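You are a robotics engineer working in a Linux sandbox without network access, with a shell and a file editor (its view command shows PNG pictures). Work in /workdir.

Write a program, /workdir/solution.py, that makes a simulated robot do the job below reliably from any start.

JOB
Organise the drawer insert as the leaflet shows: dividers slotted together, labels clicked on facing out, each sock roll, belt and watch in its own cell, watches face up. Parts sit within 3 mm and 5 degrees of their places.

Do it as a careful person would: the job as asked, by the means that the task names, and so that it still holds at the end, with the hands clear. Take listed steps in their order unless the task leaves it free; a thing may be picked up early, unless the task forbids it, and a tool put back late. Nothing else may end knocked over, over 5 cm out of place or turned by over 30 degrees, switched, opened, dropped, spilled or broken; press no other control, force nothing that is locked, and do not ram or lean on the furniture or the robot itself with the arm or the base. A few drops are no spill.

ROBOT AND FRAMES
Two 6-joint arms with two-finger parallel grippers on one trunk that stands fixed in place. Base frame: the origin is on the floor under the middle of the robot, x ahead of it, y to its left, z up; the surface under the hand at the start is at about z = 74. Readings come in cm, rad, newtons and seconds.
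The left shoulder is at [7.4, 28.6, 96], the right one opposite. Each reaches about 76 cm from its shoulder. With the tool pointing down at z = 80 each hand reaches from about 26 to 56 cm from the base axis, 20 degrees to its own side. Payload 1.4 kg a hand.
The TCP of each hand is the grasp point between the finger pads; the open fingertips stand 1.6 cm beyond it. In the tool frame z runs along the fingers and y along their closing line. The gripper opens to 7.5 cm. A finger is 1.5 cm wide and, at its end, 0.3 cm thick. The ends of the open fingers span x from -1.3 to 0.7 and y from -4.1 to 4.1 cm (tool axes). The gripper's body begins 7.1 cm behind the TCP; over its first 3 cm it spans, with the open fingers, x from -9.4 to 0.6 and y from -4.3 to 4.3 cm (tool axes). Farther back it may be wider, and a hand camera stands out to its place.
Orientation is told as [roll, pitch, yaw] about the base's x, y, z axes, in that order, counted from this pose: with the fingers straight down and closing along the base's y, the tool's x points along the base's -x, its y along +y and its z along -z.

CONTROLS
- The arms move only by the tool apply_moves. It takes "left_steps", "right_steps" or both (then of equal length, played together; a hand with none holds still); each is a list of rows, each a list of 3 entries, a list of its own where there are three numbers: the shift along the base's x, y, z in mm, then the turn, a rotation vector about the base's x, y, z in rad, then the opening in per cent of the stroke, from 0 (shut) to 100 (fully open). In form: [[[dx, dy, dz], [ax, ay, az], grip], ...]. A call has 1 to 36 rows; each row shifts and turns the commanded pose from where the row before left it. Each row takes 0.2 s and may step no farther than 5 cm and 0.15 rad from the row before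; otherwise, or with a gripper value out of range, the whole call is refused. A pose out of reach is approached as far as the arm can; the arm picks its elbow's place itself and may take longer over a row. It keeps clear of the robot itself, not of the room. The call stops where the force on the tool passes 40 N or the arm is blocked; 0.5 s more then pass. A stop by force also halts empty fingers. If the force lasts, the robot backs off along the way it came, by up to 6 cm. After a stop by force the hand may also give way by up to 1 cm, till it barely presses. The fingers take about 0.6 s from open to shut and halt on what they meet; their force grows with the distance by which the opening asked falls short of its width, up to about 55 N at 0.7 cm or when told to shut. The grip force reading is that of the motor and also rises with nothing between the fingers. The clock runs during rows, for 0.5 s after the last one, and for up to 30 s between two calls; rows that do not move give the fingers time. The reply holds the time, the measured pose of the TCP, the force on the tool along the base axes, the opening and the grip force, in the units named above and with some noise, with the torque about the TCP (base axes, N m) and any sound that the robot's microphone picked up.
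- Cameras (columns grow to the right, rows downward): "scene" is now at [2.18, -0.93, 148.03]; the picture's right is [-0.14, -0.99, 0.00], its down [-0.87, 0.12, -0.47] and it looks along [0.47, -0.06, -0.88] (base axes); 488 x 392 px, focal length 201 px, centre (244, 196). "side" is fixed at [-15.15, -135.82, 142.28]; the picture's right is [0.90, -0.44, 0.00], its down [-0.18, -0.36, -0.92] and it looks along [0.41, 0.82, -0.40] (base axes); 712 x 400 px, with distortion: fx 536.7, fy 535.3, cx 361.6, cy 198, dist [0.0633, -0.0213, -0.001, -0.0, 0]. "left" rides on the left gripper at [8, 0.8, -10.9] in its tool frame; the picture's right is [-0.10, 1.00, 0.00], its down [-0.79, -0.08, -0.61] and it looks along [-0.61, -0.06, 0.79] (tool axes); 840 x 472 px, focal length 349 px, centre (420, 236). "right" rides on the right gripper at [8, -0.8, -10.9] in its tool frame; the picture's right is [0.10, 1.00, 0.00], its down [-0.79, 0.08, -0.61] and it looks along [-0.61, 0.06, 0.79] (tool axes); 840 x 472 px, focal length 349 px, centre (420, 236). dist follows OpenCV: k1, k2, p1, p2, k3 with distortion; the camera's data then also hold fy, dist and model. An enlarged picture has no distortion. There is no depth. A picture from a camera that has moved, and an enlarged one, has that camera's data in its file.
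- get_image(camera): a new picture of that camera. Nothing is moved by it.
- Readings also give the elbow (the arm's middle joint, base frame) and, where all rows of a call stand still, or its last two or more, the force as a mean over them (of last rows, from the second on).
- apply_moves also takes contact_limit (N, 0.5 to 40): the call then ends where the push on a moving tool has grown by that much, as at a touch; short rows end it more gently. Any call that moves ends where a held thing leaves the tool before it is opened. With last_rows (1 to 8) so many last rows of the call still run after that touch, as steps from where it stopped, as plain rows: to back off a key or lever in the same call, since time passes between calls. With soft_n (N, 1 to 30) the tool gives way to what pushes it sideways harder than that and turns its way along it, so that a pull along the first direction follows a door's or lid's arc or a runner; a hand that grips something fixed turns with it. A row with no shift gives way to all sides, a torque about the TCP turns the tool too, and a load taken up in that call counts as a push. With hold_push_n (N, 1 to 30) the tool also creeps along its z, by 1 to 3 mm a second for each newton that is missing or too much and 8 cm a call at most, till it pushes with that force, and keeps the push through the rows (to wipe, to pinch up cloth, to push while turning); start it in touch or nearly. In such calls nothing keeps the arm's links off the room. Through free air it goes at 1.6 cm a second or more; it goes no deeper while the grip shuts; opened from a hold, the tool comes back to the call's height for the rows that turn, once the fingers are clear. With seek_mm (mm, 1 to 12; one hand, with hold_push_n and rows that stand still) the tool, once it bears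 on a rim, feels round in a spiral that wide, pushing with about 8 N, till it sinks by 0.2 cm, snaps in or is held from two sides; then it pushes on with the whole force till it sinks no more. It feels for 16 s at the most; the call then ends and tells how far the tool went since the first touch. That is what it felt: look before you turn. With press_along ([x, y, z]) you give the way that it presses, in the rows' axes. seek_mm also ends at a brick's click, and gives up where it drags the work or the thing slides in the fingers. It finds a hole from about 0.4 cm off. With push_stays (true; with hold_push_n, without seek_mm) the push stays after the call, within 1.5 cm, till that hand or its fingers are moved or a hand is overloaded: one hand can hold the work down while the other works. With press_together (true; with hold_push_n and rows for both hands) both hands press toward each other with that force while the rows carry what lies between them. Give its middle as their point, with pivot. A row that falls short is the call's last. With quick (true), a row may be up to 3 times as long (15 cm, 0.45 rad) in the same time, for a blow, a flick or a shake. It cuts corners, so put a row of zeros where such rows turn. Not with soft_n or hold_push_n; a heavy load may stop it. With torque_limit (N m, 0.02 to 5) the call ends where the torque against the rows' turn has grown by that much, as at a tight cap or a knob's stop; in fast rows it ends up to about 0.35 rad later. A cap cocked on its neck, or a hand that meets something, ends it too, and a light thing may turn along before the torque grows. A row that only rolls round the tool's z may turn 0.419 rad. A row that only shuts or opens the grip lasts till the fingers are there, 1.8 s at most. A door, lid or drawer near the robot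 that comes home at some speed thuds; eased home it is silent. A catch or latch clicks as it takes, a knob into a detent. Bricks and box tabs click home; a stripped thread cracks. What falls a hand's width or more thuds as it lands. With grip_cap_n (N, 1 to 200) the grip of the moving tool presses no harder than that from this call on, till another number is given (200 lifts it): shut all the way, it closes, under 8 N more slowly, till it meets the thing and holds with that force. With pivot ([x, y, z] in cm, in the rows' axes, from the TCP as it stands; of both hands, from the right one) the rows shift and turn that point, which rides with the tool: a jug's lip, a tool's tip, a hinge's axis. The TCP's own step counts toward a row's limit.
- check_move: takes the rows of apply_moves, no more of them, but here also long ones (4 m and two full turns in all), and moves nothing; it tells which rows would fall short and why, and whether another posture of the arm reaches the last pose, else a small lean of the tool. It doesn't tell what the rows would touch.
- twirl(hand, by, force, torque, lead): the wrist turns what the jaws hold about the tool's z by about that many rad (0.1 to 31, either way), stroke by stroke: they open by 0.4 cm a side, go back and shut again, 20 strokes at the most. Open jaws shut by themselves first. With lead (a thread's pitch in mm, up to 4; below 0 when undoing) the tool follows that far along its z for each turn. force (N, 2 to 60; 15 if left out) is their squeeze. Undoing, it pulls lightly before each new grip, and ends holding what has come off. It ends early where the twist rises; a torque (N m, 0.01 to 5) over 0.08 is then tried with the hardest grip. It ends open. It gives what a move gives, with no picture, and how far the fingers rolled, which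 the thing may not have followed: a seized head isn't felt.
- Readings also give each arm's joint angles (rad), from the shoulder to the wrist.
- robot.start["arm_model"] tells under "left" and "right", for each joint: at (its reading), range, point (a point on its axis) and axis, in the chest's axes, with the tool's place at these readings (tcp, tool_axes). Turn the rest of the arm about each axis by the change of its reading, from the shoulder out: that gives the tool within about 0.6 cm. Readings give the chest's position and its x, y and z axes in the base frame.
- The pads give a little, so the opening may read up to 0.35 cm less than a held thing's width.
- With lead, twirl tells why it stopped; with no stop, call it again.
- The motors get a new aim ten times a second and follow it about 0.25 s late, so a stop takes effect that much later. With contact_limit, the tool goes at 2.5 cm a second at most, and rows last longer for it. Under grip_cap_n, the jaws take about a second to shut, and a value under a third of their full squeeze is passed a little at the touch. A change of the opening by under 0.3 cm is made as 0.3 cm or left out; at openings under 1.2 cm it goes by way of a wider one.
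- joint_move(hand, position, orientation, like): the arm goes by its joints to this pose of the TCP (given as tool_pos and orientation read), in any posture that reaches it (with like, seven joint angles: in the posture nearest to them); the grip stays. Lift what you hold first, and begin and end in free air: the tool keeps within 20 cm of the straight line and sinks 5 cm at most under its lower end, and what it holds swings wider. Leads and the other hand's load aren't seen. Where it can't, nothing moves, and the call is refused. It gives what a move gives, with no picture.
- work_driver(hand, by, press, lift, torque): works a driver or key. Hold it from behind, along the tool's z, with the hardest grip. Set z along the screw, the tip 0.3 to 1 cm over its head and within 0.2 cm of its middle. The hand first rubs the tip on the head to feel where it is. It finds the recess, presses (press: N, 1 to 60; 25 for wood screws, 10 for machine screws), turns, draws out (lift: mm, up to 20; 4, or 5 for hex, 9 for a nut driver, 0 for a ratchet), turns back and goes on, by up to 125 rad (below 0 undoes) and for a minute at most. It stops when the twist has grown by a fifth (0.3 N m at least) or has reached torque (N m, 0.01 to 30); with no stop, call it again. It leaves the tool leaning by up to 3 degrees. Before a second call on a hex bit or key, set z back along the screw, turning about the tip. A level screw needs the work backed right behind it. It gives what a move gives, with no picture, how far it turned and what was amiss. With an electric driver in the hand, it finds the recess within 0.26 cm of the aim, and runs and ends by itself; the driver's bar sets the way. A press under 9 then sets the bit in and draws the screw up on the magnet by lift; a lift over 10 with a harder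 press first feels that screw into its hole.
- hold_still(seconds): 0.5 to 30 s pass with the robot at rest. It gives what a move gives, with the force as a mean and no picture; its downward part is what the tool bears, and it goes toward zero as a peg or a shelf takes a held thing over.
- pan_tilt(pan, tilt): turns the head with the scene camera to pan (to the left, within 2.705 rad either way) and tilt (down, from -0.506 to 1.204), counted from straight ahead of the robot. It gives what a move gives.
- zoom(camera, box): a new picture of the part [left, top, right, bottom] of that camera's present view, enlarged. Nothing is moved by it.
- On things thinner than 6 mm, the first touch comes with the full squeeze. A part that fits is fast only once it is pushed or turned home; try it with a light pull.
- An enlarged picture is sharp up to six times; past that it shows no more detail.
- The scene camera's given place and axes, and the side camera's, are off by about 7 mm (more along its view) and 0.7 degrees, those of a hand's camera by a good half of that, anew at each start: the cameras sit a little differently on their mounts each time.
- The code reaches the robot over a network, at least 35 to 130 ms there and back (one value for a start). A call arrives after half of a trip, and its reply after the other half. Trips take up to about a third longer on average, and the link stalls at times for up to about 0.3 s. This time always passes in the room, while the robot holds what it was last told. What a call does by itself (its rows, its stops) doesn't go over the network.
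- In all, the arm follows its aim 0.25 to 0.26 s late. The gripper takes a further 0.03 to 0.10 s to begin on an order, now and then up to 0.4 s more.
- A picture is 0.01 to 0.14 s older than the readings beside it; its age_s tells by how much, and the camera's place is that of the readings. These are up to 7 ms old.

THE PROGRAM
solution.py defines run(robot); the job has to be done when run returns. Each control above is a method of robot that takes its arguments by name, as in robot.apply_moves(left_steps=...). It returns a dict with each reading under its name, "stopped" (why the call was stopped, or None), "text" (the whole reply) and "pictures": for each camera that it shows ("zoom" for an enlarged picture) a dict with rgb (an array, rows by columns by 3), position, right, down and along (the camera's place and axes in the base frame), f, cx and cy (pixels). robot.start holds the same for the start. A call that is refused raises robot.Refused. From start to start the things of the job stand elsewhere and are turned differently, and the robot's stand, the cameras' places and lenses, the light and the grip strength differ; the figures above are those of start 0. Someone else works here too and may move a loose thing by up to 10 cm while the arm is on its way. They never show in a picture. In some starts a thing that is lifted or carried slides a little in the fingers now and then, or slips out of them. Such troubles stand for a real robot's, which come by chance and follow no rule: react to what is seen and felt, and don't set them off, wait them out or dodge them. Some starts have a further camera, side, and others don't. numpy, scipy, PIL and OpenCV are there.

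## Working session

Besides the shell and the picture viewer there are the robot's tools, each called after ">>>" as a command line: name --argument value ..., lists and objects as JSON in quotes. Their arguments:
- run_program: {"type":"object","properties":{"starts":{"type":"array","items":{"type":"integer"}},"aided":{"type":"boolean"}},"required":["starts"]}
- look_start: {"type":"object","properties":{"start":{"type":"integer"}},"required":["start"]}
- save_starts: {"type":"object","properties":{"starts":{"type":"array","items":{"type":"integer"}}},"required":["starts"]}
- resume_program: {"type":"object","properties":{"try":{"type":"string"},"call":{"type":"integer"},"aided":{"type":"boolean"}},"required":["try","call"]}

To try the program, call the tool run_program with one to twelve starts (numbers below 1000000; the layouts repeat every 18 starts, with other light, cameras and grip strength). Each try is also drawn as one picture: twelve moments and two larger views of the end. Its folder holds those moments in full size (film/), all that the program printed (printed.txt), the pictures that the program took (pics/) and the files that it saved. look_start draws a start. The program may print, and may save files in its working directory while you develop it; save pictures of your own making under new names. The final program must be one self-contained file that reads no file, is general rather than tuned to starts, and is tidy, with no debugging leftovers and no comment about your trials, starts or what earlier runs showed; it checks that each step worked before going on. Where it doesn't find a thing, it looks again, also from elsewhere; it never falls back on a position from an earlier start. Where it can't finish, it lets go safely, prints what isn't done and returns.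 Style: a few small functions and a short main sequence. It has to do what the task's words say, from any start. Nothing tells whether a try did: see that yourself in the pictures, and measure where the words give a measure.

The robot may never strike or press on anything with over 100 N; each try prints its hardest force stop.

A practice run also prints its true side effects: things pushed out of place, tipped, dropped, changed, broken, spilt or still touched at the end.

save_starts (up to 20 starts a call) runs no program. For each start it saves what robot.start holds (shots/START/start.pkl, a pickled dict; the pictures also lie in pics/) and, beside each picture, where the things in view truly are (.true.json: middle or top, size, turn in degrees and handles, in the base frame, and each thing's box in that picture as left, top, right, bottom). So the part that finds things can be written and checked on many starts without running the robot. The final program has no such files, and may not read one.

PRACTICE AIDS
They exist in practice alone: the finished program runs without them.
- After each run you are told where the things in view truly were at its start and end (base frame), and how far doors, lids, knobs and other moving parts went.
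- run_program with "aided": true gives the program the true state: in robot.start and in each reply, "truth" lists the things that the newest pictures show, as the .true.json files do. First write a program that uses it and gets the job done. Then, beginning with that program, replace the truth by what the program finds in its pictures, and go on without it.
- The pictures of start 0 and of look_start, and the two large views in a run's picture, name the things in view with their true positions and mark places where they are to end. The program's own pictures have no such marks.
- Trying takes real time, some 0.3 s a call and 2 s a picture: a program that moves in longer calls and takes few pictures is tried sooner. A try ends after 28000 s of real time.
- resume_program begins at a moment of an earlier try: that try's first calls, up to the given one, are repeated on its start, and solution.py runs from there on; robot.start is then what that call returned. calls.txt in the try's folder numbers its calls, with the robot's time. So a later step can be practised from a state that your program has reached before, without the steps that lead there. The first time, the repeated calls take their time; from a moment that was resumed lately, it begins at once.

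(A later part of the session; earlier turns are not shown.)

View /workdir/dev/t.png

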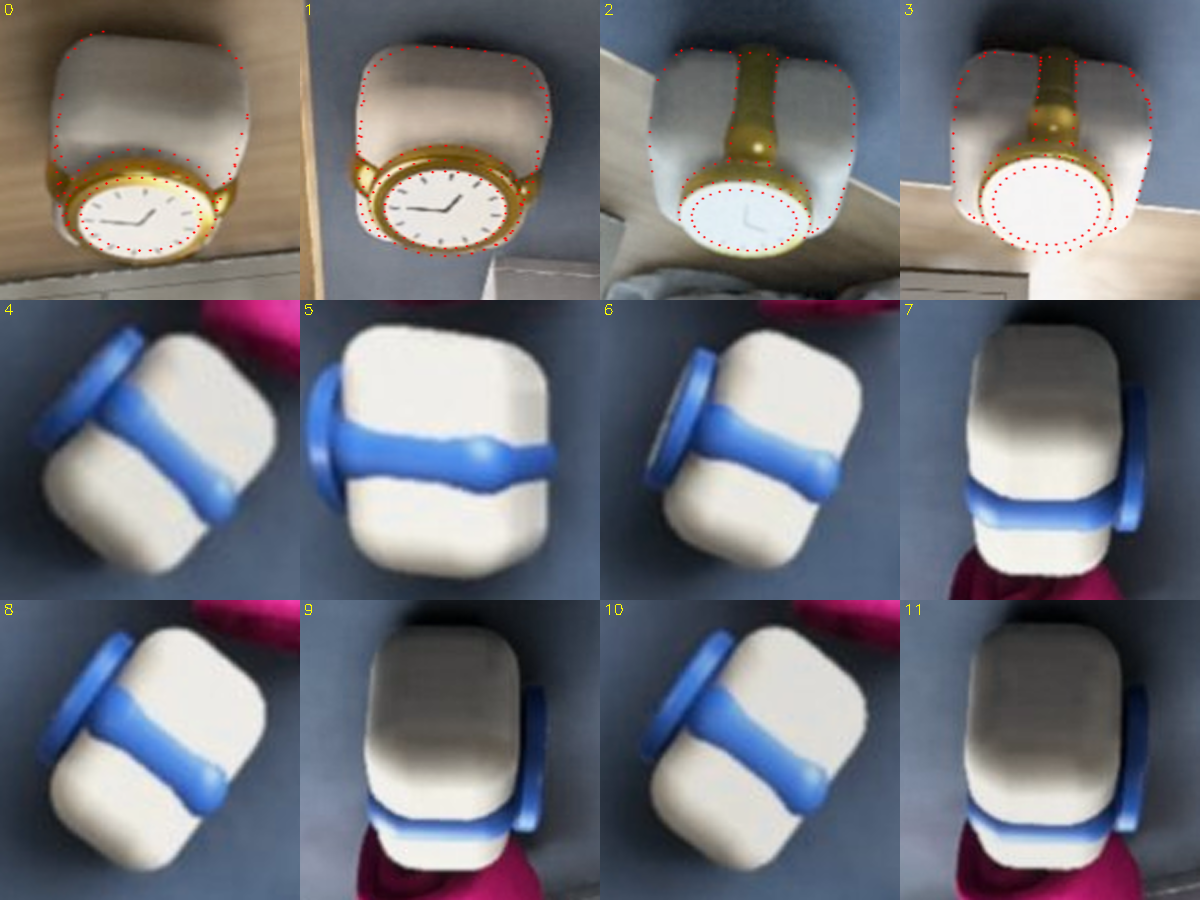

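```bash
cd /workdir; wc -l src/*; cat /tmp/a.txt | tail -30; cat src/a_head.py src/b_models.py
```

```text
  134 src/a_head.py
  138 src/b_models.py
  196 src/c_vision.py
  197 src/c_vision2.py
  144 src/d_arm.py
  182 src/e_motion.py
  215 src/f_bench.py
  217 src/g_carry.py
   92 src/h_dividers.py
  113 src/i_labels.py
  121 src/j_items.py
   42 src/z_main.py
 1791 total
53
[2.42 2.38 3.1  2.4  0.88 2.66] [0.74 0.15]
[2.42 2.33 3.1  2.4  0.92 2.71] [0.79 0.1 ]
"""Organises the drawer insert: dividers, labels, socks, belts and watches, as its leaflet shows.

Lengths are in cm. The world frame has its origin in the middle of the insert's underside, x toward
the insert's back wall, y to the left and z up. Things are modelled as unions of convex solids and
found by fitting these models to pictures; the same fits calibrate both arms while they work.
"""
import contextlib
import functools
import itertools
from collections import namedtuple

import cv2
import numpy as np
from scipy.optimize import least_squares, linear_sum_assignment
from scipy.spatial import ConvexHull
from scipy.spatial.transform import Rotation

DEG = np.pi / 180
RNG = np.random.default_rng(0)


class Trouble(Exception):
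    """A step did not work out."""


# ---------------------------------------------------------------- geometry

def rx(a):
    c, s = np.cos(a), np.sin(a)
    return np.array([[1, 0, 0], [0, c, -s], [0, s, c]])


def ry(a):
    c, s = np.cos(a), np.sin(a)
    return np.array([[c, 0, s], [0, 1, 0], [-s, 0, c]])


def rz(a):
    c, s = np.cos(a), np.sin(a)
    return np.array([[c, -s, 0], [s, c, 0], [0, 0, 1]])


def frame(R=np.eye(3), p=(0, 0, 0)):
    T = np.eye(4)
    T[:3, :3], T[:3, 3] = R, p
    return T


def shift(x=0.0, y=0.0, z=0.0):
    return frame(p=(x, y, z))


def inv(T):
    return frame(T[:3, :3].T, -T[:3, :3].T @ T[:3, 3])


def apply(T, points):
    return np.asarray(points, float) @ T[:3, :3].T + T[:3, 3]


def nudge(T, x, centre=None):
    """T shifted by x[:3] and turned by the rotation vector x[3:] about a centre (or its origin)."""
    centre = T[:3, 3] if centre is None else centre
    R = cv2.Rodrigues(np.array(x[3:], float))[0]
    return frame(R @ T[:3, :3], R @ (T[:3, 3] - centre) + centre + x[:3])


def gap(A, B):
    """The shift and the turn that nudge A onto B."""
    return np.r_[B[:3, 3] - A[:3, 3], Rotation.from_matrix(B[:3, :3] @ A[:3, :3].T).as_rotvec()]


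def norm(v):
    return np.linalg.norm(v, axis=-1)


def spread(shifts, turns, axes=np.eye(3)):
    """The uncertainty of a pose, from standard deviations (cm, degrees) along the given axes."""
    return np.kron(np.eye(2), axes) * np.r_[np.ones(3) * shifts, np.ones(3) * turns * DEG]


def box(xs, ys, zs):
    return np.array(list(itertools.product(xs, ys, zs)), float)


def prism(outline, span, axis):
    """The corners of a flat outline drawn out along one axis."""
    return np.vstack([np.insert(np.array(outline, float), axis, s, axis=1) for s in span])


class Shape:
    """A union of convex solids, each given as (corners, rough colour); stickers have no edges to fit."""

    def __init__(self, solids, step=0.4, stickers=()):
        self.solids, points, dirs, sharp = solids + list(stickers), [], [], []
        for corners, _ in solids:
            hull = ConvexHull(corners)
            for i, k in itertools.product(range(hull.nsimplex), range(3)):
                j = hull.neighbors[i, k]
                flatness = hull.equations[i, :3] @ hull.equations[j, :3]
                if i < j and flatness < 0.999:
                    a, b = corners[np.delete(hull.simplices[i], k)]
                    n = int(np.ceil(norm(b - a) / step))
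                    points.append(a + np.outer((np.arange(n) + 0.5) / n, b - a))
                    dirs.append(np.tile((b - a) / norm(b - a), (n, 1)))
                    sharp += [flatness < 0.55] * n
        self.faces = [np.float32(np.unique(ConvexHull(c).equations.round(5) + 0.0, axis=0))
                      for c, _ in self.solids]
        self.points, self.dirs, self.sharp = np.vstack(points), np.vstack(dirs), np.array(sharp)
        self.low = np.array([c.min(0) for c, _ in solids])
        self.high = np.array([c.max(0) for c, _ in solids])
        self.corners = np.vstack([c for c, _ in solids])


class Thing:
    """A shape at a pose in the world."""

    def __init__(self, shape, T=np.eye(4), name=''):
        self.shape, self.T, self.name = shape, T, name

    def middle(self):
        return apply(self.T, (self.shape.low.min(0) + self.shape.high.max(0)) / 2)

    def distance(self, points, cap=2.0):
        """How far each point lies outside this thing (below 0: inside), up to cap."""
        local = apply(inv(self.T), points)
        d = np.full(len(local), cap)
        near = (self.shape.low < local.max(0) + cap) & (self.shape.high > local.min(0) - cap)
        for k in np.flatnonzero(near.all(1)):
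            faces = self.shape.faces[k]
            d = np.minimum(d, (faces[:, :3] @ local.T + faces[:, 3:]).max(0))
        return d


# ---------------------------------------------------------------- the things of the job

TABLE_Z, FLOOR_Z, RIM_Z = -0.8, 0.8, 6.0
WHITE, FELT, MAT, WOOD = (242, 248, 254), (165, 165, 163), (64, 73, 89), (138, 111, 79)
BEECH, WALNUT, SHADE, BLACK = (200, 168, 122), (115, 72, 50), (90, 90, 90), (0, 0, 0)
CUSHION, DUSK = (195, 186, 174), (62, 61, 59)
RACK_Y, LONG_X, SHORT_Y = (20.5, 24.3, 28.1, 31.9, 35.7), (4, -4), (-7.5, 0, 7.5)


def finger(side):
    """One finger, with its inner face at y = 0: a thin blade and the wedge behind it."""
    tip = box((-0.72, 0.46), (0, 0.29 * side), (1.52,))
    waist = box((-2.93, 0.54), (0.02 * side, 0.74 * side), (-1.22,))
    root = box((-5.9, 0.54), (0.06 * side, 2.46 * side), (-5.3,))
    return Shape([(np.vstack([tip, waist]), BLACK), (np.vstack([waist, root]), BLACK)], 0.25)


FINGERS = finger(-1), finger(1)
WRIST_PARTS = Shape([(box((-8, -0.8), (-3.6, 3.6), (-21, -8.8)), BLACK),
                     (box((-0.8, 9.8), (-2.1, 2.1), (-12.8, -9.8)), BLACK)], 0.8)
GUARD = Shape([(box((-17, 15), (-13, 13), (-30, 9)), BLACK)], 3)      # room left around an idle hand
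BACKDROP = Shape([(box((-9, 3), (-9, 9), (1.6, 1.61)), WHITE)], 50)


@functools.lru_cache(None)
def palm(half):
    return Shape([(np.vstack([box((-6.2, 1.1), (-half, half), (-5.0,)),
                              box((-9.4, 1.1), (-half, half), (-6.4, -8.8))]), BLACK)], 0.8)


def hand_parts(T, width):
    """Both fingers and the palm, which the fingers' carriers widen as they open."""
    return [Thing(FINGERS[0], T @ shift(y=-width / 2)), Thing(FINGERS[1], T @ shift(y=width / 2)),
            Thing(palm(max(4.4, round(width) / 2 + 2.6)), T)]


def insert_solids(floor=FELT):
    solids = [(box((-12.5, 12.5), (-15.5, 15.5), (0, FLOOR_Z)), floor)]
    for s in (-1, 1):
        solids += [(box((12 * s, 13 * s), (-16, 16), (0, RIM_Z)), WHITE),
                   (box((-13, 13), (15 * s, 16 * s), (0, RIM_Z)), WHITE)]
        for half, deep, top, colour in ((0.65, 0.6, 4.4, WHITE), (0.24, 0.61, 4.0, SHADE)):
            solids += [(box((12 * s, (12 - deep) * s), (y - half, y + half), (1, top)), colour)
                       for y in SHORT_Y]
            solids += [(box((x - half, x + half), (15 * s, (15 - deep) * s), (1, top)), colour)
                       for x in LONG_X]
    return solids


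def rack_solids():
    """The mat with the blocks that hold the dividers and the stands for the labels."""
    solids = [(box((-17.5, 24), (-56, 56), (TABLE_Z - 0.01, TABLE_Z)), WOOD),
              (box((-15.05, 19), (-44.05, 44.05), (TABLE_Z, -0.01)), BEECH),
              (box((-14.72, 18.67), (-43.72, 43.72), (-0.1, 0)), MAT)]
    solids += [(box((x - 0.45, x + 0.45), (38.9, 43.5), (0, 2.4)), BEECH) for x in (-8, 2, 12)]
    for y, s, t in itertools.product(RACK_Y, (-1, 1), (-1, 1)):
        x = 2 + s * (11 if y < 26 else 8.5)
        solids.append((box((x - 0.78, x + 0.78), (y + 0.3 * t, y + 0.87 * t), (0, 1.4)), BEECH))
    return solids


INSERT, RACK = Shape(insert_solids()), Shape(rack_solids())
SHADED_INSERT = Shape(insert_solids(DUSK))                # as it looks with the dividers in


def divider_shape(half, notches, up, colour):
    """A divider along x: a bar, and the teeth between the notches on its upper or lower side."""
    cuts = np.r_[-half, np.ravel([(x - 0.25, x + 0.25) for x in notches]), half].reshape(-1, 2)
    return Shape([(box((-half, half), (-0.2, 0.2), (0, -2 * up)), colour)]
                 + [(box(xs, (-0.2, 0.2), (0, 2 * up)), colour) for xs in cuts])


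LONG = divider_shape(14.95, SHORT_Y, 1, WALNUT)
SHORT = divider_shape(11.95, sorted(LONG_X), -1, BEECH)
BEYOND = Thing(Shape([(box((24, 60), (-70, 70), (TABLE_Z, 9)), BLACK),
                      (box((28, 60), (-70, 0), (TABLE_Z, 35)), BLACK)], 3))
UNSEEN = Thing(Shape([(box((-17, 22), (-52, -17), (0, 4.8)), BLACK)], 3))   # where the items lie about
PLATFORM = Shape([(box((-30, 15.3), (-47, 47), (78, 85.4)), (42, 43, 46))], 1.5)


def label_shape(colour):
    """A label as it sits on the front wall: the web on top, the long leg with the text outside."""
    legs = [[(0.84 * s, 0), (0.54 * s, 0), (0.54 * s, 0.45 - h), (0.74 * s, -h), (0.84 * s, -h)]
            for s, h in ((-1, 2.0), (1, 1.1))]
    solids = [box((-0.84, 0.84), (-2.2, 2.2), (0, 0.5))] + [prism(leg, (-2.2, 2.2), 1) for leg in legs]
    text = box((-0.85, -0.7), (-1.93, 1.93), (-0.25, -1.65))
    return Shape([(solid, colour) for solid in solids], 0.2, [(text, WHITE)])


def rounded(a, b, power, count=16):
    """The outline of an oval with these half axes, the squarer the higher the power."""
    t = (np.arange(count) + 0.5) * 2 * np.pi / count
    r = (abs(np.cos(t)) ** power + abs(np.sin(t)) ** power) ** (-1 / power)
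    return np.c_[a * r * np.cos(t), b * r * np.sin(t)]


def disc(radius, zs):
    return prism(rounded(radius, radius, 2), zs, 2)


def pillow(section, height, ends):
    """A body along y, made of a section scaled by k at y and at -y for each (k, y) in ends."""
    return np.vstack([prism(section * k + (0, height), (-y, y), 1) for k, y in ends])


def sock_shape(colour):
    """A sock roll on the ground, with its axis along y."""
    return Shape([(pillow(rounded(2.42, 2.38, 3.1), 2.4, ((1, 2.4), (0.88, 2.66))), colour)], 0.5)


def belt_shape(top, side):
    return Shape([(disc(2.69, (0, 2.95)), side), (disc(2.69, (2.95, 3)), top),
                  (disc(0.62, (2.9, 3.01)), np.multiply(side, 0.3))], 0.5)


def watch_shape(colour):
    """A watch on its cushion, with the strap along x."""
    section = rounded(2.12, 1.9, 3.5, 12)
    return Shape([(pillow(section, 1.9, ((1, 2.0), (0.68, 2.6))), CUSHION),
                  (pillow(section, 2.0, ((1.04, 0.48),)), colour),
                  (disc(1.78, (3.85, 4.43)), colour), (disc(1.43, (4.3, 4.45)), WHITE)], 0.5)


LABELS = {'pink label': (label_shape((225, 138, 170)), 7.5),
          'green label': (label_shape((86, 150, 106)), -3.75),
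          'yellow label': (label_shape((228, 200, 80)), -11.25)}
ITEMS = {'white sock': (sock_shape((285, 290, 297)), (8, 11.25)),
         'grey sock': (sock_shape((180, 186, 194)), (0, 11.25)),
         'black sock': (sock_shape((29, 30, 32)), (-8, 11.25)),
         'pink sock': (sock_shape((275, 57, 175)), (8, 3.75)),
         'teal sock': (sock_shape((75, 172, 159)), (0, 3.75)),
         'red sock': (sock_shape((126, 32, 43)), (-8, 3.75)),
         'black belt': (belt_shape((46, 46, 45), (24, 23, 22)), (8, -3.75)),
         'brown belt': (belt_shape((138, 92, 70), (85, 50, 34)), (0, -3.75)),
         'cream belt': (belt_shape((265, 258, 232), (170, 160, 142)), (-8, -3.75)),
         'gold watch': (watch_shape((175, 140, 62)), (8, -11.25)),
         'blue watch': (watch_shape((70, 112, 190)), (0, -11.25)),
         'red watch': (watch_shape((175, 68, 66)), (-8, -11.25))}
```

```bash
cd /workdir; cat src/c_vision.py src/c_vision2.py
```

```text
# ---------------------------------------------------------------- fitting models to pictures

class View:
    """A picture and the pose of its camera (x right, y down, z along the view)."""

    def __init__(self, picture, T):
        self.T, self.f = T, picture['f']
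        self.centre = np.array([picture['cx'], picture['cy']]) - 0.5
        self.image = cv2.GaussianBlur(picture['rgb'].astype(np.float32), (0, 0), 0.7)
        self.size = np.array(self.image.shape[1::-1])
        self.burnt = (self.image[..., :2].min(-1) > 232).astype(np.float32)
        self.cover = []

    def pixel(self, points):
        q = (points - self.T[:3, 3]) @ self.T[:3, :3]
        return self.centre + self.f * q[..., :2] / np.maximum(q[..., 2:], 0.01)

    def ray(self, uv):
        return np.insert((uv - self.centre) / self.f, 2, 1, axis=-1) @ self.T[:3, :3].T

    def on_level(self, uv, z):
        ray = self.ray(uv)
        return self.T[:3, 3] + ray * (z - self.T[2, 3]) / ray[..., 2:]

    def shows(self, uv, margin=3):
        return ((uv > margin) & (uv < self.size - 1 - margin)).all(-1)


def camera_pose(picture):
    axes = np.column_stack([picture['right'], picture['down'], picture['along']])
    return frame(Rotation.from_matrix(axes).as_matrix(), picture['position'])


def sample(image, uv):
    """The image's values at an array of pixel positions."""
    flat = uv.reshape(-1, 2).astype(np.float32)
    grid = np.resize(flat, (len(flat) // 1024 + 1, 1024, 2))
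    out = cv2.remap(image, grid, None, cv2.INTER_LINEAR, borderMode=cv2.BORDER_REPLICATE)
    return out.reshape(grid.size // 2, -1)[:len(flat)].reshape(uv.shape[:-1] + image.shape[2:])


def cast(view, things, uv, cover=True):
    """For each pixel the depth, the expected log colour and the index of the thing it shows."""
    depth, colour, index = np.full(len(uv), np.inf), np.zeros((len(uv), 3)), np.full(len(uv), -1)
    rays = view.ray(uv)
    for i, thing in enumerate(things + view.cover * cover):
        eye = apply(inv(thing.T), view.T[:3, 3]).astype(np.float32)
        local = (rays @ thing.T[:3, :3]).T.astype(np.float32)
        for faces, (corners, paint) in zip(thing.shape.faces, thing.shape.solids):
            outline = view.pixel(apply(thing.T, corners))
            low, high = outline.min(0), outline.max(0)
            if (high < 0).any() or (low > view.size).any():
                continue
            k = np.flatnonzero((uv[:, 0] >= low[0]) & (uv[:, 0] <= high[0])
                               & (uv[:, 1] >= low[1]) & (uv[:, 1] <= high[1]))
            slope = faces[:, :3] @ local[:, k] + 1e-12
            t = -(faces[:, :3] @ eye + faces[:, 3])[:, None] / slope
            entry = np.where(slope < 0, t, -np.inf)
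            near = entry.max(0)
            hit = (near > 0) & (near < np.where(slope > 0, t, np.inf).min(0)) & (near < depth[k])
            up = faces[entry[:, hit].argmax(0), :3] @ thing.T[2, :3]
            k = k[hit]
            depth[k], index[k] = near[hit], i
            colour[k] = np.outer(0.58 + 0.42 * np.maximum(up, -0.3), paint)
    return depth, np.log(colour + 12), index


def expected_edges(view, movers, others, most=900):
    """Visible edge points of the movers, with their normals in the picture and their contrasts."""
    points = np.vstack([apply(t.T, t.shape.points) for t in movers])
    dirs = np.vstack([t.shape.dirs @ t.T[:3, :3].T for t in movers])
    sharp = np.concatenate([t.shape.sharp for t in movers])
    keep = np.flatnonzero(view.shows(view.pixel(points)))
    keep = RNG.permutation(keep)[:4 * most]
    depth = (points[keep] - view.T[:3, 3]) @ view.T[:3, 2]
    keep = keep[cast(view, movers + others, view.pixel(points[keep]))[0] > depth - 0.04]
    points, uv = points[keep], view.pixel(points[keep])
    along = view.pixel(points + 0.01 * dirs[keep]) - uv
    normal = along[:, ::-1] * [1, -1] / (norm(along)[:, None] + 1e-9)
    _, colour, index = cast(view, movers + others, np.vstack([uv + 1.2 * normal, uv - 1.2 * normal]))
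    contrast, (near, far) = colour[:len(uv)] - colour[len(uv):], index.reshape(2, -1)
    real = (sharp[keep] | (near != far)) & (near >= 0) & (far >= 0)
    keep = np.flatnonzero(real & (norm(contrast) > 0.3))[:most]
    return points[keep], normal[keep], contrast[keep] / norm(contrast[keep])[:, None]


def measure_edges(view, points, normal, contrast, reach):
    """Where the picture has such an edge within reach pixels of each point, and how clearly."""
    uv, steps = view.pixel(points), np.arange(-reach - 1.5, reach + 1.6, 0.5)
    line = uv[:, None] + steps[:, None] * normal[:, None]
    side = normal[:, None, ::-1] * [1, -1]
    profile = sum(sample(view.image, line + s * side) for s in (-1.3, 0, 1.3)) / 3
    level = cv2.blur(profile, (9, 1)) if len(uv) else profile
    slope = ((profile[:, 2:] - profile[:, :-2]) / (level.mean(1, keepdims=True) + 12)
             * contrast[:, None]).sum(2)
    peak = (slope[:, 1:-1] >= slope[:, :-2]) & (slope[:, 1:-1] > slope[:, 2:])
    score = peak * np.sqrt(slope[:, 1:-1].clip(0, 0.5)) * np.exp(-(steps[2:-2] / reach) ** 2)
    i, k = np.arange(len(uv)), score.argmax(1) + 1
    a, b, c = slope[i, k - 1], slope[i, k], slope[i, k + 1]
    offset = steps[k + 1] + 0.25 * np.clip((a - c) / np.minimum(a - 2 * b + c, -1e-6), -1, 1)
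    return uv + offset[:, None] * normal, np.clip((b - 0.025) / 0.07, 0, 1) * (score.max(1) > 0)


def pixel_rates(view, points, normal, centre):
    """How fast each point moves along its normal in the picture as its thing is nudged."""
    q = (points - view.T[:3, 3]) @ view.T[:3, :3]
    g = np.c_[normal, -(normal * q[:, :2]).sum(1) / q[:, 2]] * view.f / q[:, 2:]
    g = g @ view.T[:3, :3].T
    return np.c_[g, np.cross(points - centre, g)]


def fit(views, movers, others, doubt, centre=None):
    """Moves things as one body, within the doubt, till their edges meet those in the pictures.

    Returns the share of the expected edges that were found, and the information on the pose.
    """
    start = [t.T for t in movers]
    centre = start[0][:3, 3] if centre is None else centre
    x, share, info = np.zeros(6), 0.0, np.zeros((6, 6))
    for stage in (2.5, 1.2, 0.5, 0.0):
        seen = []
        for view in views:
            points, normal, contrast = expected_edges(view, movers, others)
            if len(points) > 5:
                blur = np.median(norm(pixel_rates(view, points, normal, centre) @ doubt))
                reach = round(np.clip(stage * blur, 2, 2 + 4 * stage))
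                seen.append((view, apply(start[0] @ inv(movers[0].T), points), normal, reach,
                             *measure_edges(view, points, normal, contrast, reach)))
        if not seen:
            break
        for _ in range(4):
            move = nudge(np.eye(4), doubt @ x, centre)
            info, pull, found = np.zeros((6, 6)), np.zeros(6), np.zeros(2)
            for view, points, normal, reach, edge, clear in seen:
                points = apply(move, points)
                miss = ((edge - view.pixel(points)) * normal).sum(1)
                J = pixel_rates(view, points, normal, apply(move, centre))
                w = clear / (1 + (miss / (0.3 * reach)) ** 2) * min(1, 60 / len(miss)) / 0.4 ** 2
                info, pull = info + (J.T * w) @ J, pull + J.T @ (w * miss)
                hit = clear * (abs(miss) < 1.2)
                blind = np.prod([sample(view.burnt, view.pixel(points) + s * normal) for s in (-3, 3)], 0)
                found += hit.sum(), np.maximum(hit, 1 - 0.7 * blind).sum()
            x += np.linalg.solve(doubt.T @ info @ doubt + np.eye(6), doubt.T @ pull - x)
        share = found[0] / found[1]
        for thing, T in zip(movers, start):
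            thing.T = nudge(T, doubt @ x, centre)
    return share, info


def anneal(score, size, count=500, rounds=8):
    """The vector, of about unit spread, with the best score; score rates many at once."""
    X = RNG.normal(size=(4 * count, size))
    for k in range(rounds):
        best = X[np.argsort(0.0015 * (X ** 2).sum(1) - score(X))[:count // 20]]
        a, b, c = best[RNG.integers(len(best), size=(3, count))]
        X = np.vstack([best, a + 0.5 * (b - c) + RNG.normal(size=a.shape) * 0.3 * 0.65 ** k])
    return best[0]


def match(views, movers, others, doubt, centre):
    """Moves things as one body, from far off, till their edges lie near those in the pictures."""
    for flank, part in ((9, 1.0), (4, 0.3)):
        seen = [(view, np.log(cv2.GaussianBlur(view.image, (0, 0), flank / 2) + 12),
                 *expected_edges(view, movers, others, 300 // len(views))) for view in views]
        seen = [entry for entry in seen if len(entry[2]) >= 20]
        if not seen:
            return

        def score(X):
            x, steps = X @ doubt.T * part, []
            R = Rotation.from_rotvec(x[:, 3:]).as_matrix().transpose(0, 2, 1)
            for view, image, points, normal, contrast in seen:
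                uv = view.pixel((points - centre) @ R + centre + x[:, None, :3])
                step = sample(image, uv + flank / 2 * normal) - sample(image, uv - flank / 2 * normal)
                steps.append(np.einsum('ijk,jk->ij', step, contrast))
            return np.tanh(np.hstack(steps) / 0.4).mean(1)

        x = doubt @ anneal(score, 6) * part
        for thing in movers:
            thing.T = nudge(thing.T, x, centre)


def search(view, movers, others, doubt, centre, enough=0.75, tries=4):
    """Like fit, for things that may be far from where they are thought to be."""
    start, results = [t.T for t in movers], []
    while len(results) < tries and not any(r[0] > enough for r in results):
        for thing, T in zip(movers, start):
            thing.T = T
        match([view], movers, others, doubt, centre)
        results.append((*fit([view], movers, others, doubt, centre), [t.T for t in movers]))
    share, info, poses = max(results, key=lambda r: r[0])
    for thing, T in zip(movers, poses):
        thing.T = T
    return share, info


# ---------------------------------------------------------------- finding things by their colours

def tones(colour):
    """Log brightness, log red over green and log blue over green."""
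    return np.log(np.add(colour, 12.0)) @ np.array([[1, 3, 0], [1, -3, -3], [1, 0, 3]]) / 3


def mesh(xs, ys):
    return np.stack(np.meshgrid(xs, ys), -1).reshape(-1, 2).astype(float)


def balance(view, things):
    """Gives a view its tones, in a light set by mat and table, and what it would show if bare."""
    uv = mesh(*[np.arange(0, n, 4) for n in view.size])
    depth, colour, index = cast(view, things, uv)
    paint = np.exp(colour) - 12
    plain = np.min([norm(paint - c) for c in (MAT, WOOD)], 0) < 1
    image = view.image + 0.014 * (view.image - 185).clip(0) ** 2      # undoes the highlights' fading
    gain = np.median(paint[plain] / (sample(image, uv[plain]) + 1), 0) if plain.sum() > 30 else 1
    view.tones = tones(np.minimum(image * gain, 330)).astype(np.float32)
    level = (view.T[2, 3] - TABLE_Z) / np.maximum(-view.ray(uv)[:, 2], 0.05)
    known = np.c_[tones(paint), np.minimum(depth, level)]
    view.known = known.reshape(-1, (view.size[0] + 3) // 4, 4).astype(np.float32)
    return view


def unlike(found, expected, shading):
    """How badly tones go with the expected ones, whose brightness is only known so well."""
    miss = found - expected
    return np.minimum((miss[..., 0] / shading) ** 2 + (miss[..., 1:] ** 2).sum(-1)
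                      / (0.09 + 0.2 * norm(expected[..., 1:])) ** 2, 9)


def ground(xy, rim=0.2):
    """The height of what a thing stands on at these places."""
    x, y = np.moveaxis(np.asarray(xy)[..., :2], -1, 0)
    return np.where((abs(x) < 12) & (abs(y) < 15), FLOOR_Z,
                    np.where((abs(x - 2) < 17 + rim) & (abs(y) < 44 + rim), 0, TABLE_Z))


def likeness(view, shape, R, spots):
    """How much more a view looks like this shape than bare at each spot, and how much it sees of it."""
    middle = np.median(spots, 0)
    thing = Thing(shape, frame(R, middle))
    outline = view.pixel(apply(thing.T, shape.corners))
    low, high = outline.min(0), outline.max(0)
    if not view.shows(outline).any() or norm(high - low) > view.size[0]:
        return np.zeros((2, len(spots)))
    uv = mesh(*np.linspace(1.15 * low - 0.15 * high, 1.15 * high - 0.15 * low, 19).T)
    depth, colour, index = cast(view, [thing], uv, cover=False)
    inside = index == 0
    depth[~inside] = np.median(depth[inside])
    points = view.T[:3, 3] + view.ray(uv) * depth[:, None] - middle
    expected = tones(np.exp(colour[inside]) - 12)
    uv, depth = view.pixel(spots[:, None] + points), depth + ((spots - middle) @ view.T[:3, 2])[:, None]
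    found, known = sample(view.tones, uv), sample(view.known, uv / 4)
    bare = np.minimum(unlike(found, known[..., :3] - (0.15, 0, 0), 0.45), 5)
    for colour in (MAT, WOOD):
        bare = np.minimum(bare, unlike(found, tones(colour) - (0.15, 0, 0), 0.45) + 2)
    seen = (depth < known[..., 3] + 0.5) & view.shows(uv, 0)
    shading = np.where(points[inside, 2] > shape.high[:, 2].max() - 0.9, 0.22, 0.55)
    own = (bare[:, inside] - unlike(found[:, inside], expected, shading)) * seen[:, inside]
    spill = (bare[:, ~inside] - unlike(found[:, ~inside], np.median(expected, 0), 0.4)).clip(0)
    return np.array([own.sum(1) - 0.7 * (spill * seen[:, ~inside]).sum(1),
                     seen[:, inside].sum(1)]) / inside.sum()


def off_colour(views, thing, others):
    """How unlike a thing's own colours the pixels are that should show its top."""
    misses = []
    for view in views:
        outline = view.pixel(apply(thing.T, thing.shape.corners))
        uv = mesh(*np.linspace(outline.min(0), outline.max(0), 19).T)
        depth, colour, index = cast(view, [thing] + others, uv)
        height = view.T[2, 3] + view.ray(uv)[:, 2] * depth - apply(thing.T, thing.shape.corners)[:, 2].max()
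        top = (index == 0) & (height > -0.9) & view.shows(uv)
        misses += list(unlike(sample(view.tones, uv), tones(np.exp(colour) - 12), 0.4)[top])
    return np.mean(misses or [9])


def item_poses(views, name, xy, turns):
    """The likeness of an item at these places, which lie close together, in its best turn; and that."""
    spots = np.c_[xy, ground(xy)]
    yaws = np.arange(1 if 'belt' in name else turns) * np.pi / turns
    sums = np.array([sum(likeness(view, ITEMS[name][0], rz(yaw), spots) for view in views) for yaw in yaws])
    scores = (sums[:, 0] - 0.3) / (sums[:, 1] + 0.15)
    return scores.max(0), yaws[scores.argmax(0)]


def refine_item(views, name, xy, reach):
    """The best pose of an item within reach of a place, and its likeness."""
    for radius, turns in ((reach, 6), (reach / 3, 18)):
        spots = xy + mesh(*[np.linspace(-radius, radius, 7)] * 2)
        scores, yaws = item_poses(views, name, spots, turns)
        best = scores.argmax()
        xy = spots[best]
    return frame(rz(yaws[best]), np.r_[xy, ground(xy)]), scores[best]


def find_items(views, names, xy):
    """Poses and likenesses of the named items among these places, no two in one place."""
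    tiles = np.unique(xy // 11, axis=0, return_inverse=True)[1].ravel()
    scores, spots = np.full(len(xy), -9.0), []
    for name, k in itertools.product(names, np.unique(tiles)):
        scores[tiles == k] = np.maximum(scores[tiles == k], item_poses(views, name, xy[tiles == k], 1)[0])
    for _ in range(len(names) + 2):
        spots.append(xy[scores.argmax()])
        scores[norm(xy - spots[-1]) < 4.4] = -9
    near = mesh(*[(-0.6, 0, 0.6)] * 2)
    table = np.array([[item_poses(views, name, p + near, 2)[0].max() for p in spots] for name in names])
    poses = {}
    for i, k in np.argwhere((table > table.max(0) - 2) & (table > -2) | (table == table.max(1)[:, None])):
        poses[i, k], table[i, k] = refine_item(views, names[i], spots[k], 0.9)
    chosen = zip(*linear_sum_assignment(table, maximize=True))
    log('ITEM TABLE', names, '\n', table.round(1), '\n', np.array(spots).round().T)
    return {names[i]: (poses[i, k], table[i, k]) for i, k in chosen if (i, k) in poses}


def label_blobs(view, name):
    """The patches of a label's colour that may be it: each one's area, place and pixels."""
    a, b, glare = view.tones[..., 1], view.tones[..., 2], view.image[..., 0] > 240
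    mask = {'pink label': (a + b > 0.25) & (a > 0.12) & (a < 1.0) & (b < 0.55) & (b > -0.03),
            'green label': (a + b < -0.3) & (a < -0.04) & (b < 0.3 * a),
            'yellow label': (b + 1.2 * a.clip(0.02, 0.15) + 0.18 * glare < -0.27)
            & (b < -1.5 * a) & (a > -0.08)}[name]
    mask = cv2.medianBlur(mask.astype(np.uint8), 3)
    _, index, stats, _ = cv2.connectedComponentsWithStats(cv2.dilate(mask, np.ones((3, 3))))
    blobs = []
    for k in 1 + np.argsort(-stats[1:, cv2.CC_STAT_AREA])[:8]:
        uv = np.argwhere((index == k) & (mask > 0))[:, ::-1]
        depth = np.median(sample(view.known, uv / 4)[:, 3]) - 1
        blobs.append((len(uv) * (depth / view.f) ** 2, view.T[:3, 3] + depth * view.ray(uv.mean(0)), uv))
    return [blob for blob in blobs if 1.2 < blob[0] < 28]


def label_signs(view, name, point):
    """A map of what speaks for a label near a point: 1 on it, -1 off it, 0 where glare hides which."""
    near = 4 * view.f / norm(point - view.T[:3, 3])
    own = np.zeros(view.burnt.shape, bool)
    for *_, uv in label_blobs(view, name):
        own[uv[:, 1], uv[:, 0]] = norm(uv.mean(0) - view.pixel(point)) < near

    def joined(more):
        index = cv2.connectedComponents(cv2.dilate(np.uint8(own | more), np.ones((5, 5))))[1]
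        return (own | more) & np.isin(index, np.unique(index[own]))

    burnt = (view.burnt > 0) & (view.image[..., 2] > (0 if 'yellow' in name else 230))
    mat = cv2.erode(np.uint8(norm(view.known[..., :3] - tones(MAT)) < 0.01), np.ones((3, 3)))
    mat = np.kron(mat, np.ones((4, 4)))[:len(own), :own.shape[1]] > 0
    own = joined(burnt & mat)
    return own * np.float32(1) + joined(burnt) - 1


def agreement(view, signs, thing, others):
    """How well a label's visible part, but not its white text field, covers the signs for it; up to 1."""
    outline = view.pixel(apply(thing.T, thing.shape.corners)).clip(0, view.size)
    uv = mesh(*[np.arange(low, high + 1, 2) for low, high in zip(outline.min(0), outline.max(0))])
    _, colour, index = cast(view, [thing] + others, uv)
    weight = (index == 0) * np.where(np.ptp(colour, axis=1) < 0.15, -1, 4)
    return sample(signs, uv) @ weight / max((signs > 0).sum(), weight.sum() / 2)


def fit_label(views, name, point, others, likely):
    """The pose of the label near a point, how well it fits these views and how much better than others."""
    shape, ways = LABELS[name][0], rounded(1, 1, 2, 24)
    seen = {view: label_signs(view, name, point) for view in views}
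    views = [view for view in views if seen[view].max() > 0]
    if len(views) < 2:
        return None, 0.0, 0.0
    corners = shape.corners[ConvexHull(shape.corners).vertices]
    inner, outer = [np.array([(np.argwhere(seen[view] >= sign)[:, ::-1] @ ways.T).max(0) + 0.5
                              for view in views]) for sign in (1, 0)]

    def misses(x, T):
        points = apply(nudge(T, x), corners)
        far = np.array([(view.pixel(points) @ ways.T).max(0) for view in views])
        over = 0.1 * (far - inner) + 0.9 * np.minimum(far - inner, 0) + 0.5 * (far - outer).clip(0)
        return np.r_[over.ravel(), 30 * np.minimum(points[:, 2] - ground(points, -0.3), 0)]

    guesses = []
    for R in Rotation.create_group('O').as_matrix():
        best = least_squares(misses, np.zeros(6), loss='soft_l1', max_nfev=25, args=[frame(R, point)])
        T = nudge(frame(R, point), best.x)
        if all(norm(gap(T, other)[3:]) > 0.3 for _, other in guesses):
            guesses.append((best.cost, T))
    guesses, results = [T for _, T in sorted(guesses, key=lambda g: g[0])[:6]], []
    for T, afar in itertools.product(guesses + [likely] * (likely is not None), (False, True)):
        label = Thing(shape, T)
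        if afar:
            match(views, [label], others, spread(0.2, 8), label.middle())
        share = fit(views, [label], others, spread(0.1, 3), label.middle())[0]
        covered = np.mean([agreement(view, seen[view], label, others) for view in views])
        afloat = max(0, abs(clearance([label], others)) - 0.1)
        results.append((share + covered - afloat - 0.04 * afar + 0.15 * (T is likely), share, label.T))
    score, share, T = max(results, key=lambda r: r[0])
    log('   fit_label', round(score, 2))
    return T, share, score - max([0] + [r[0] for r in results if norm(gap(r[2], T)[3:]) > 0.5])
```

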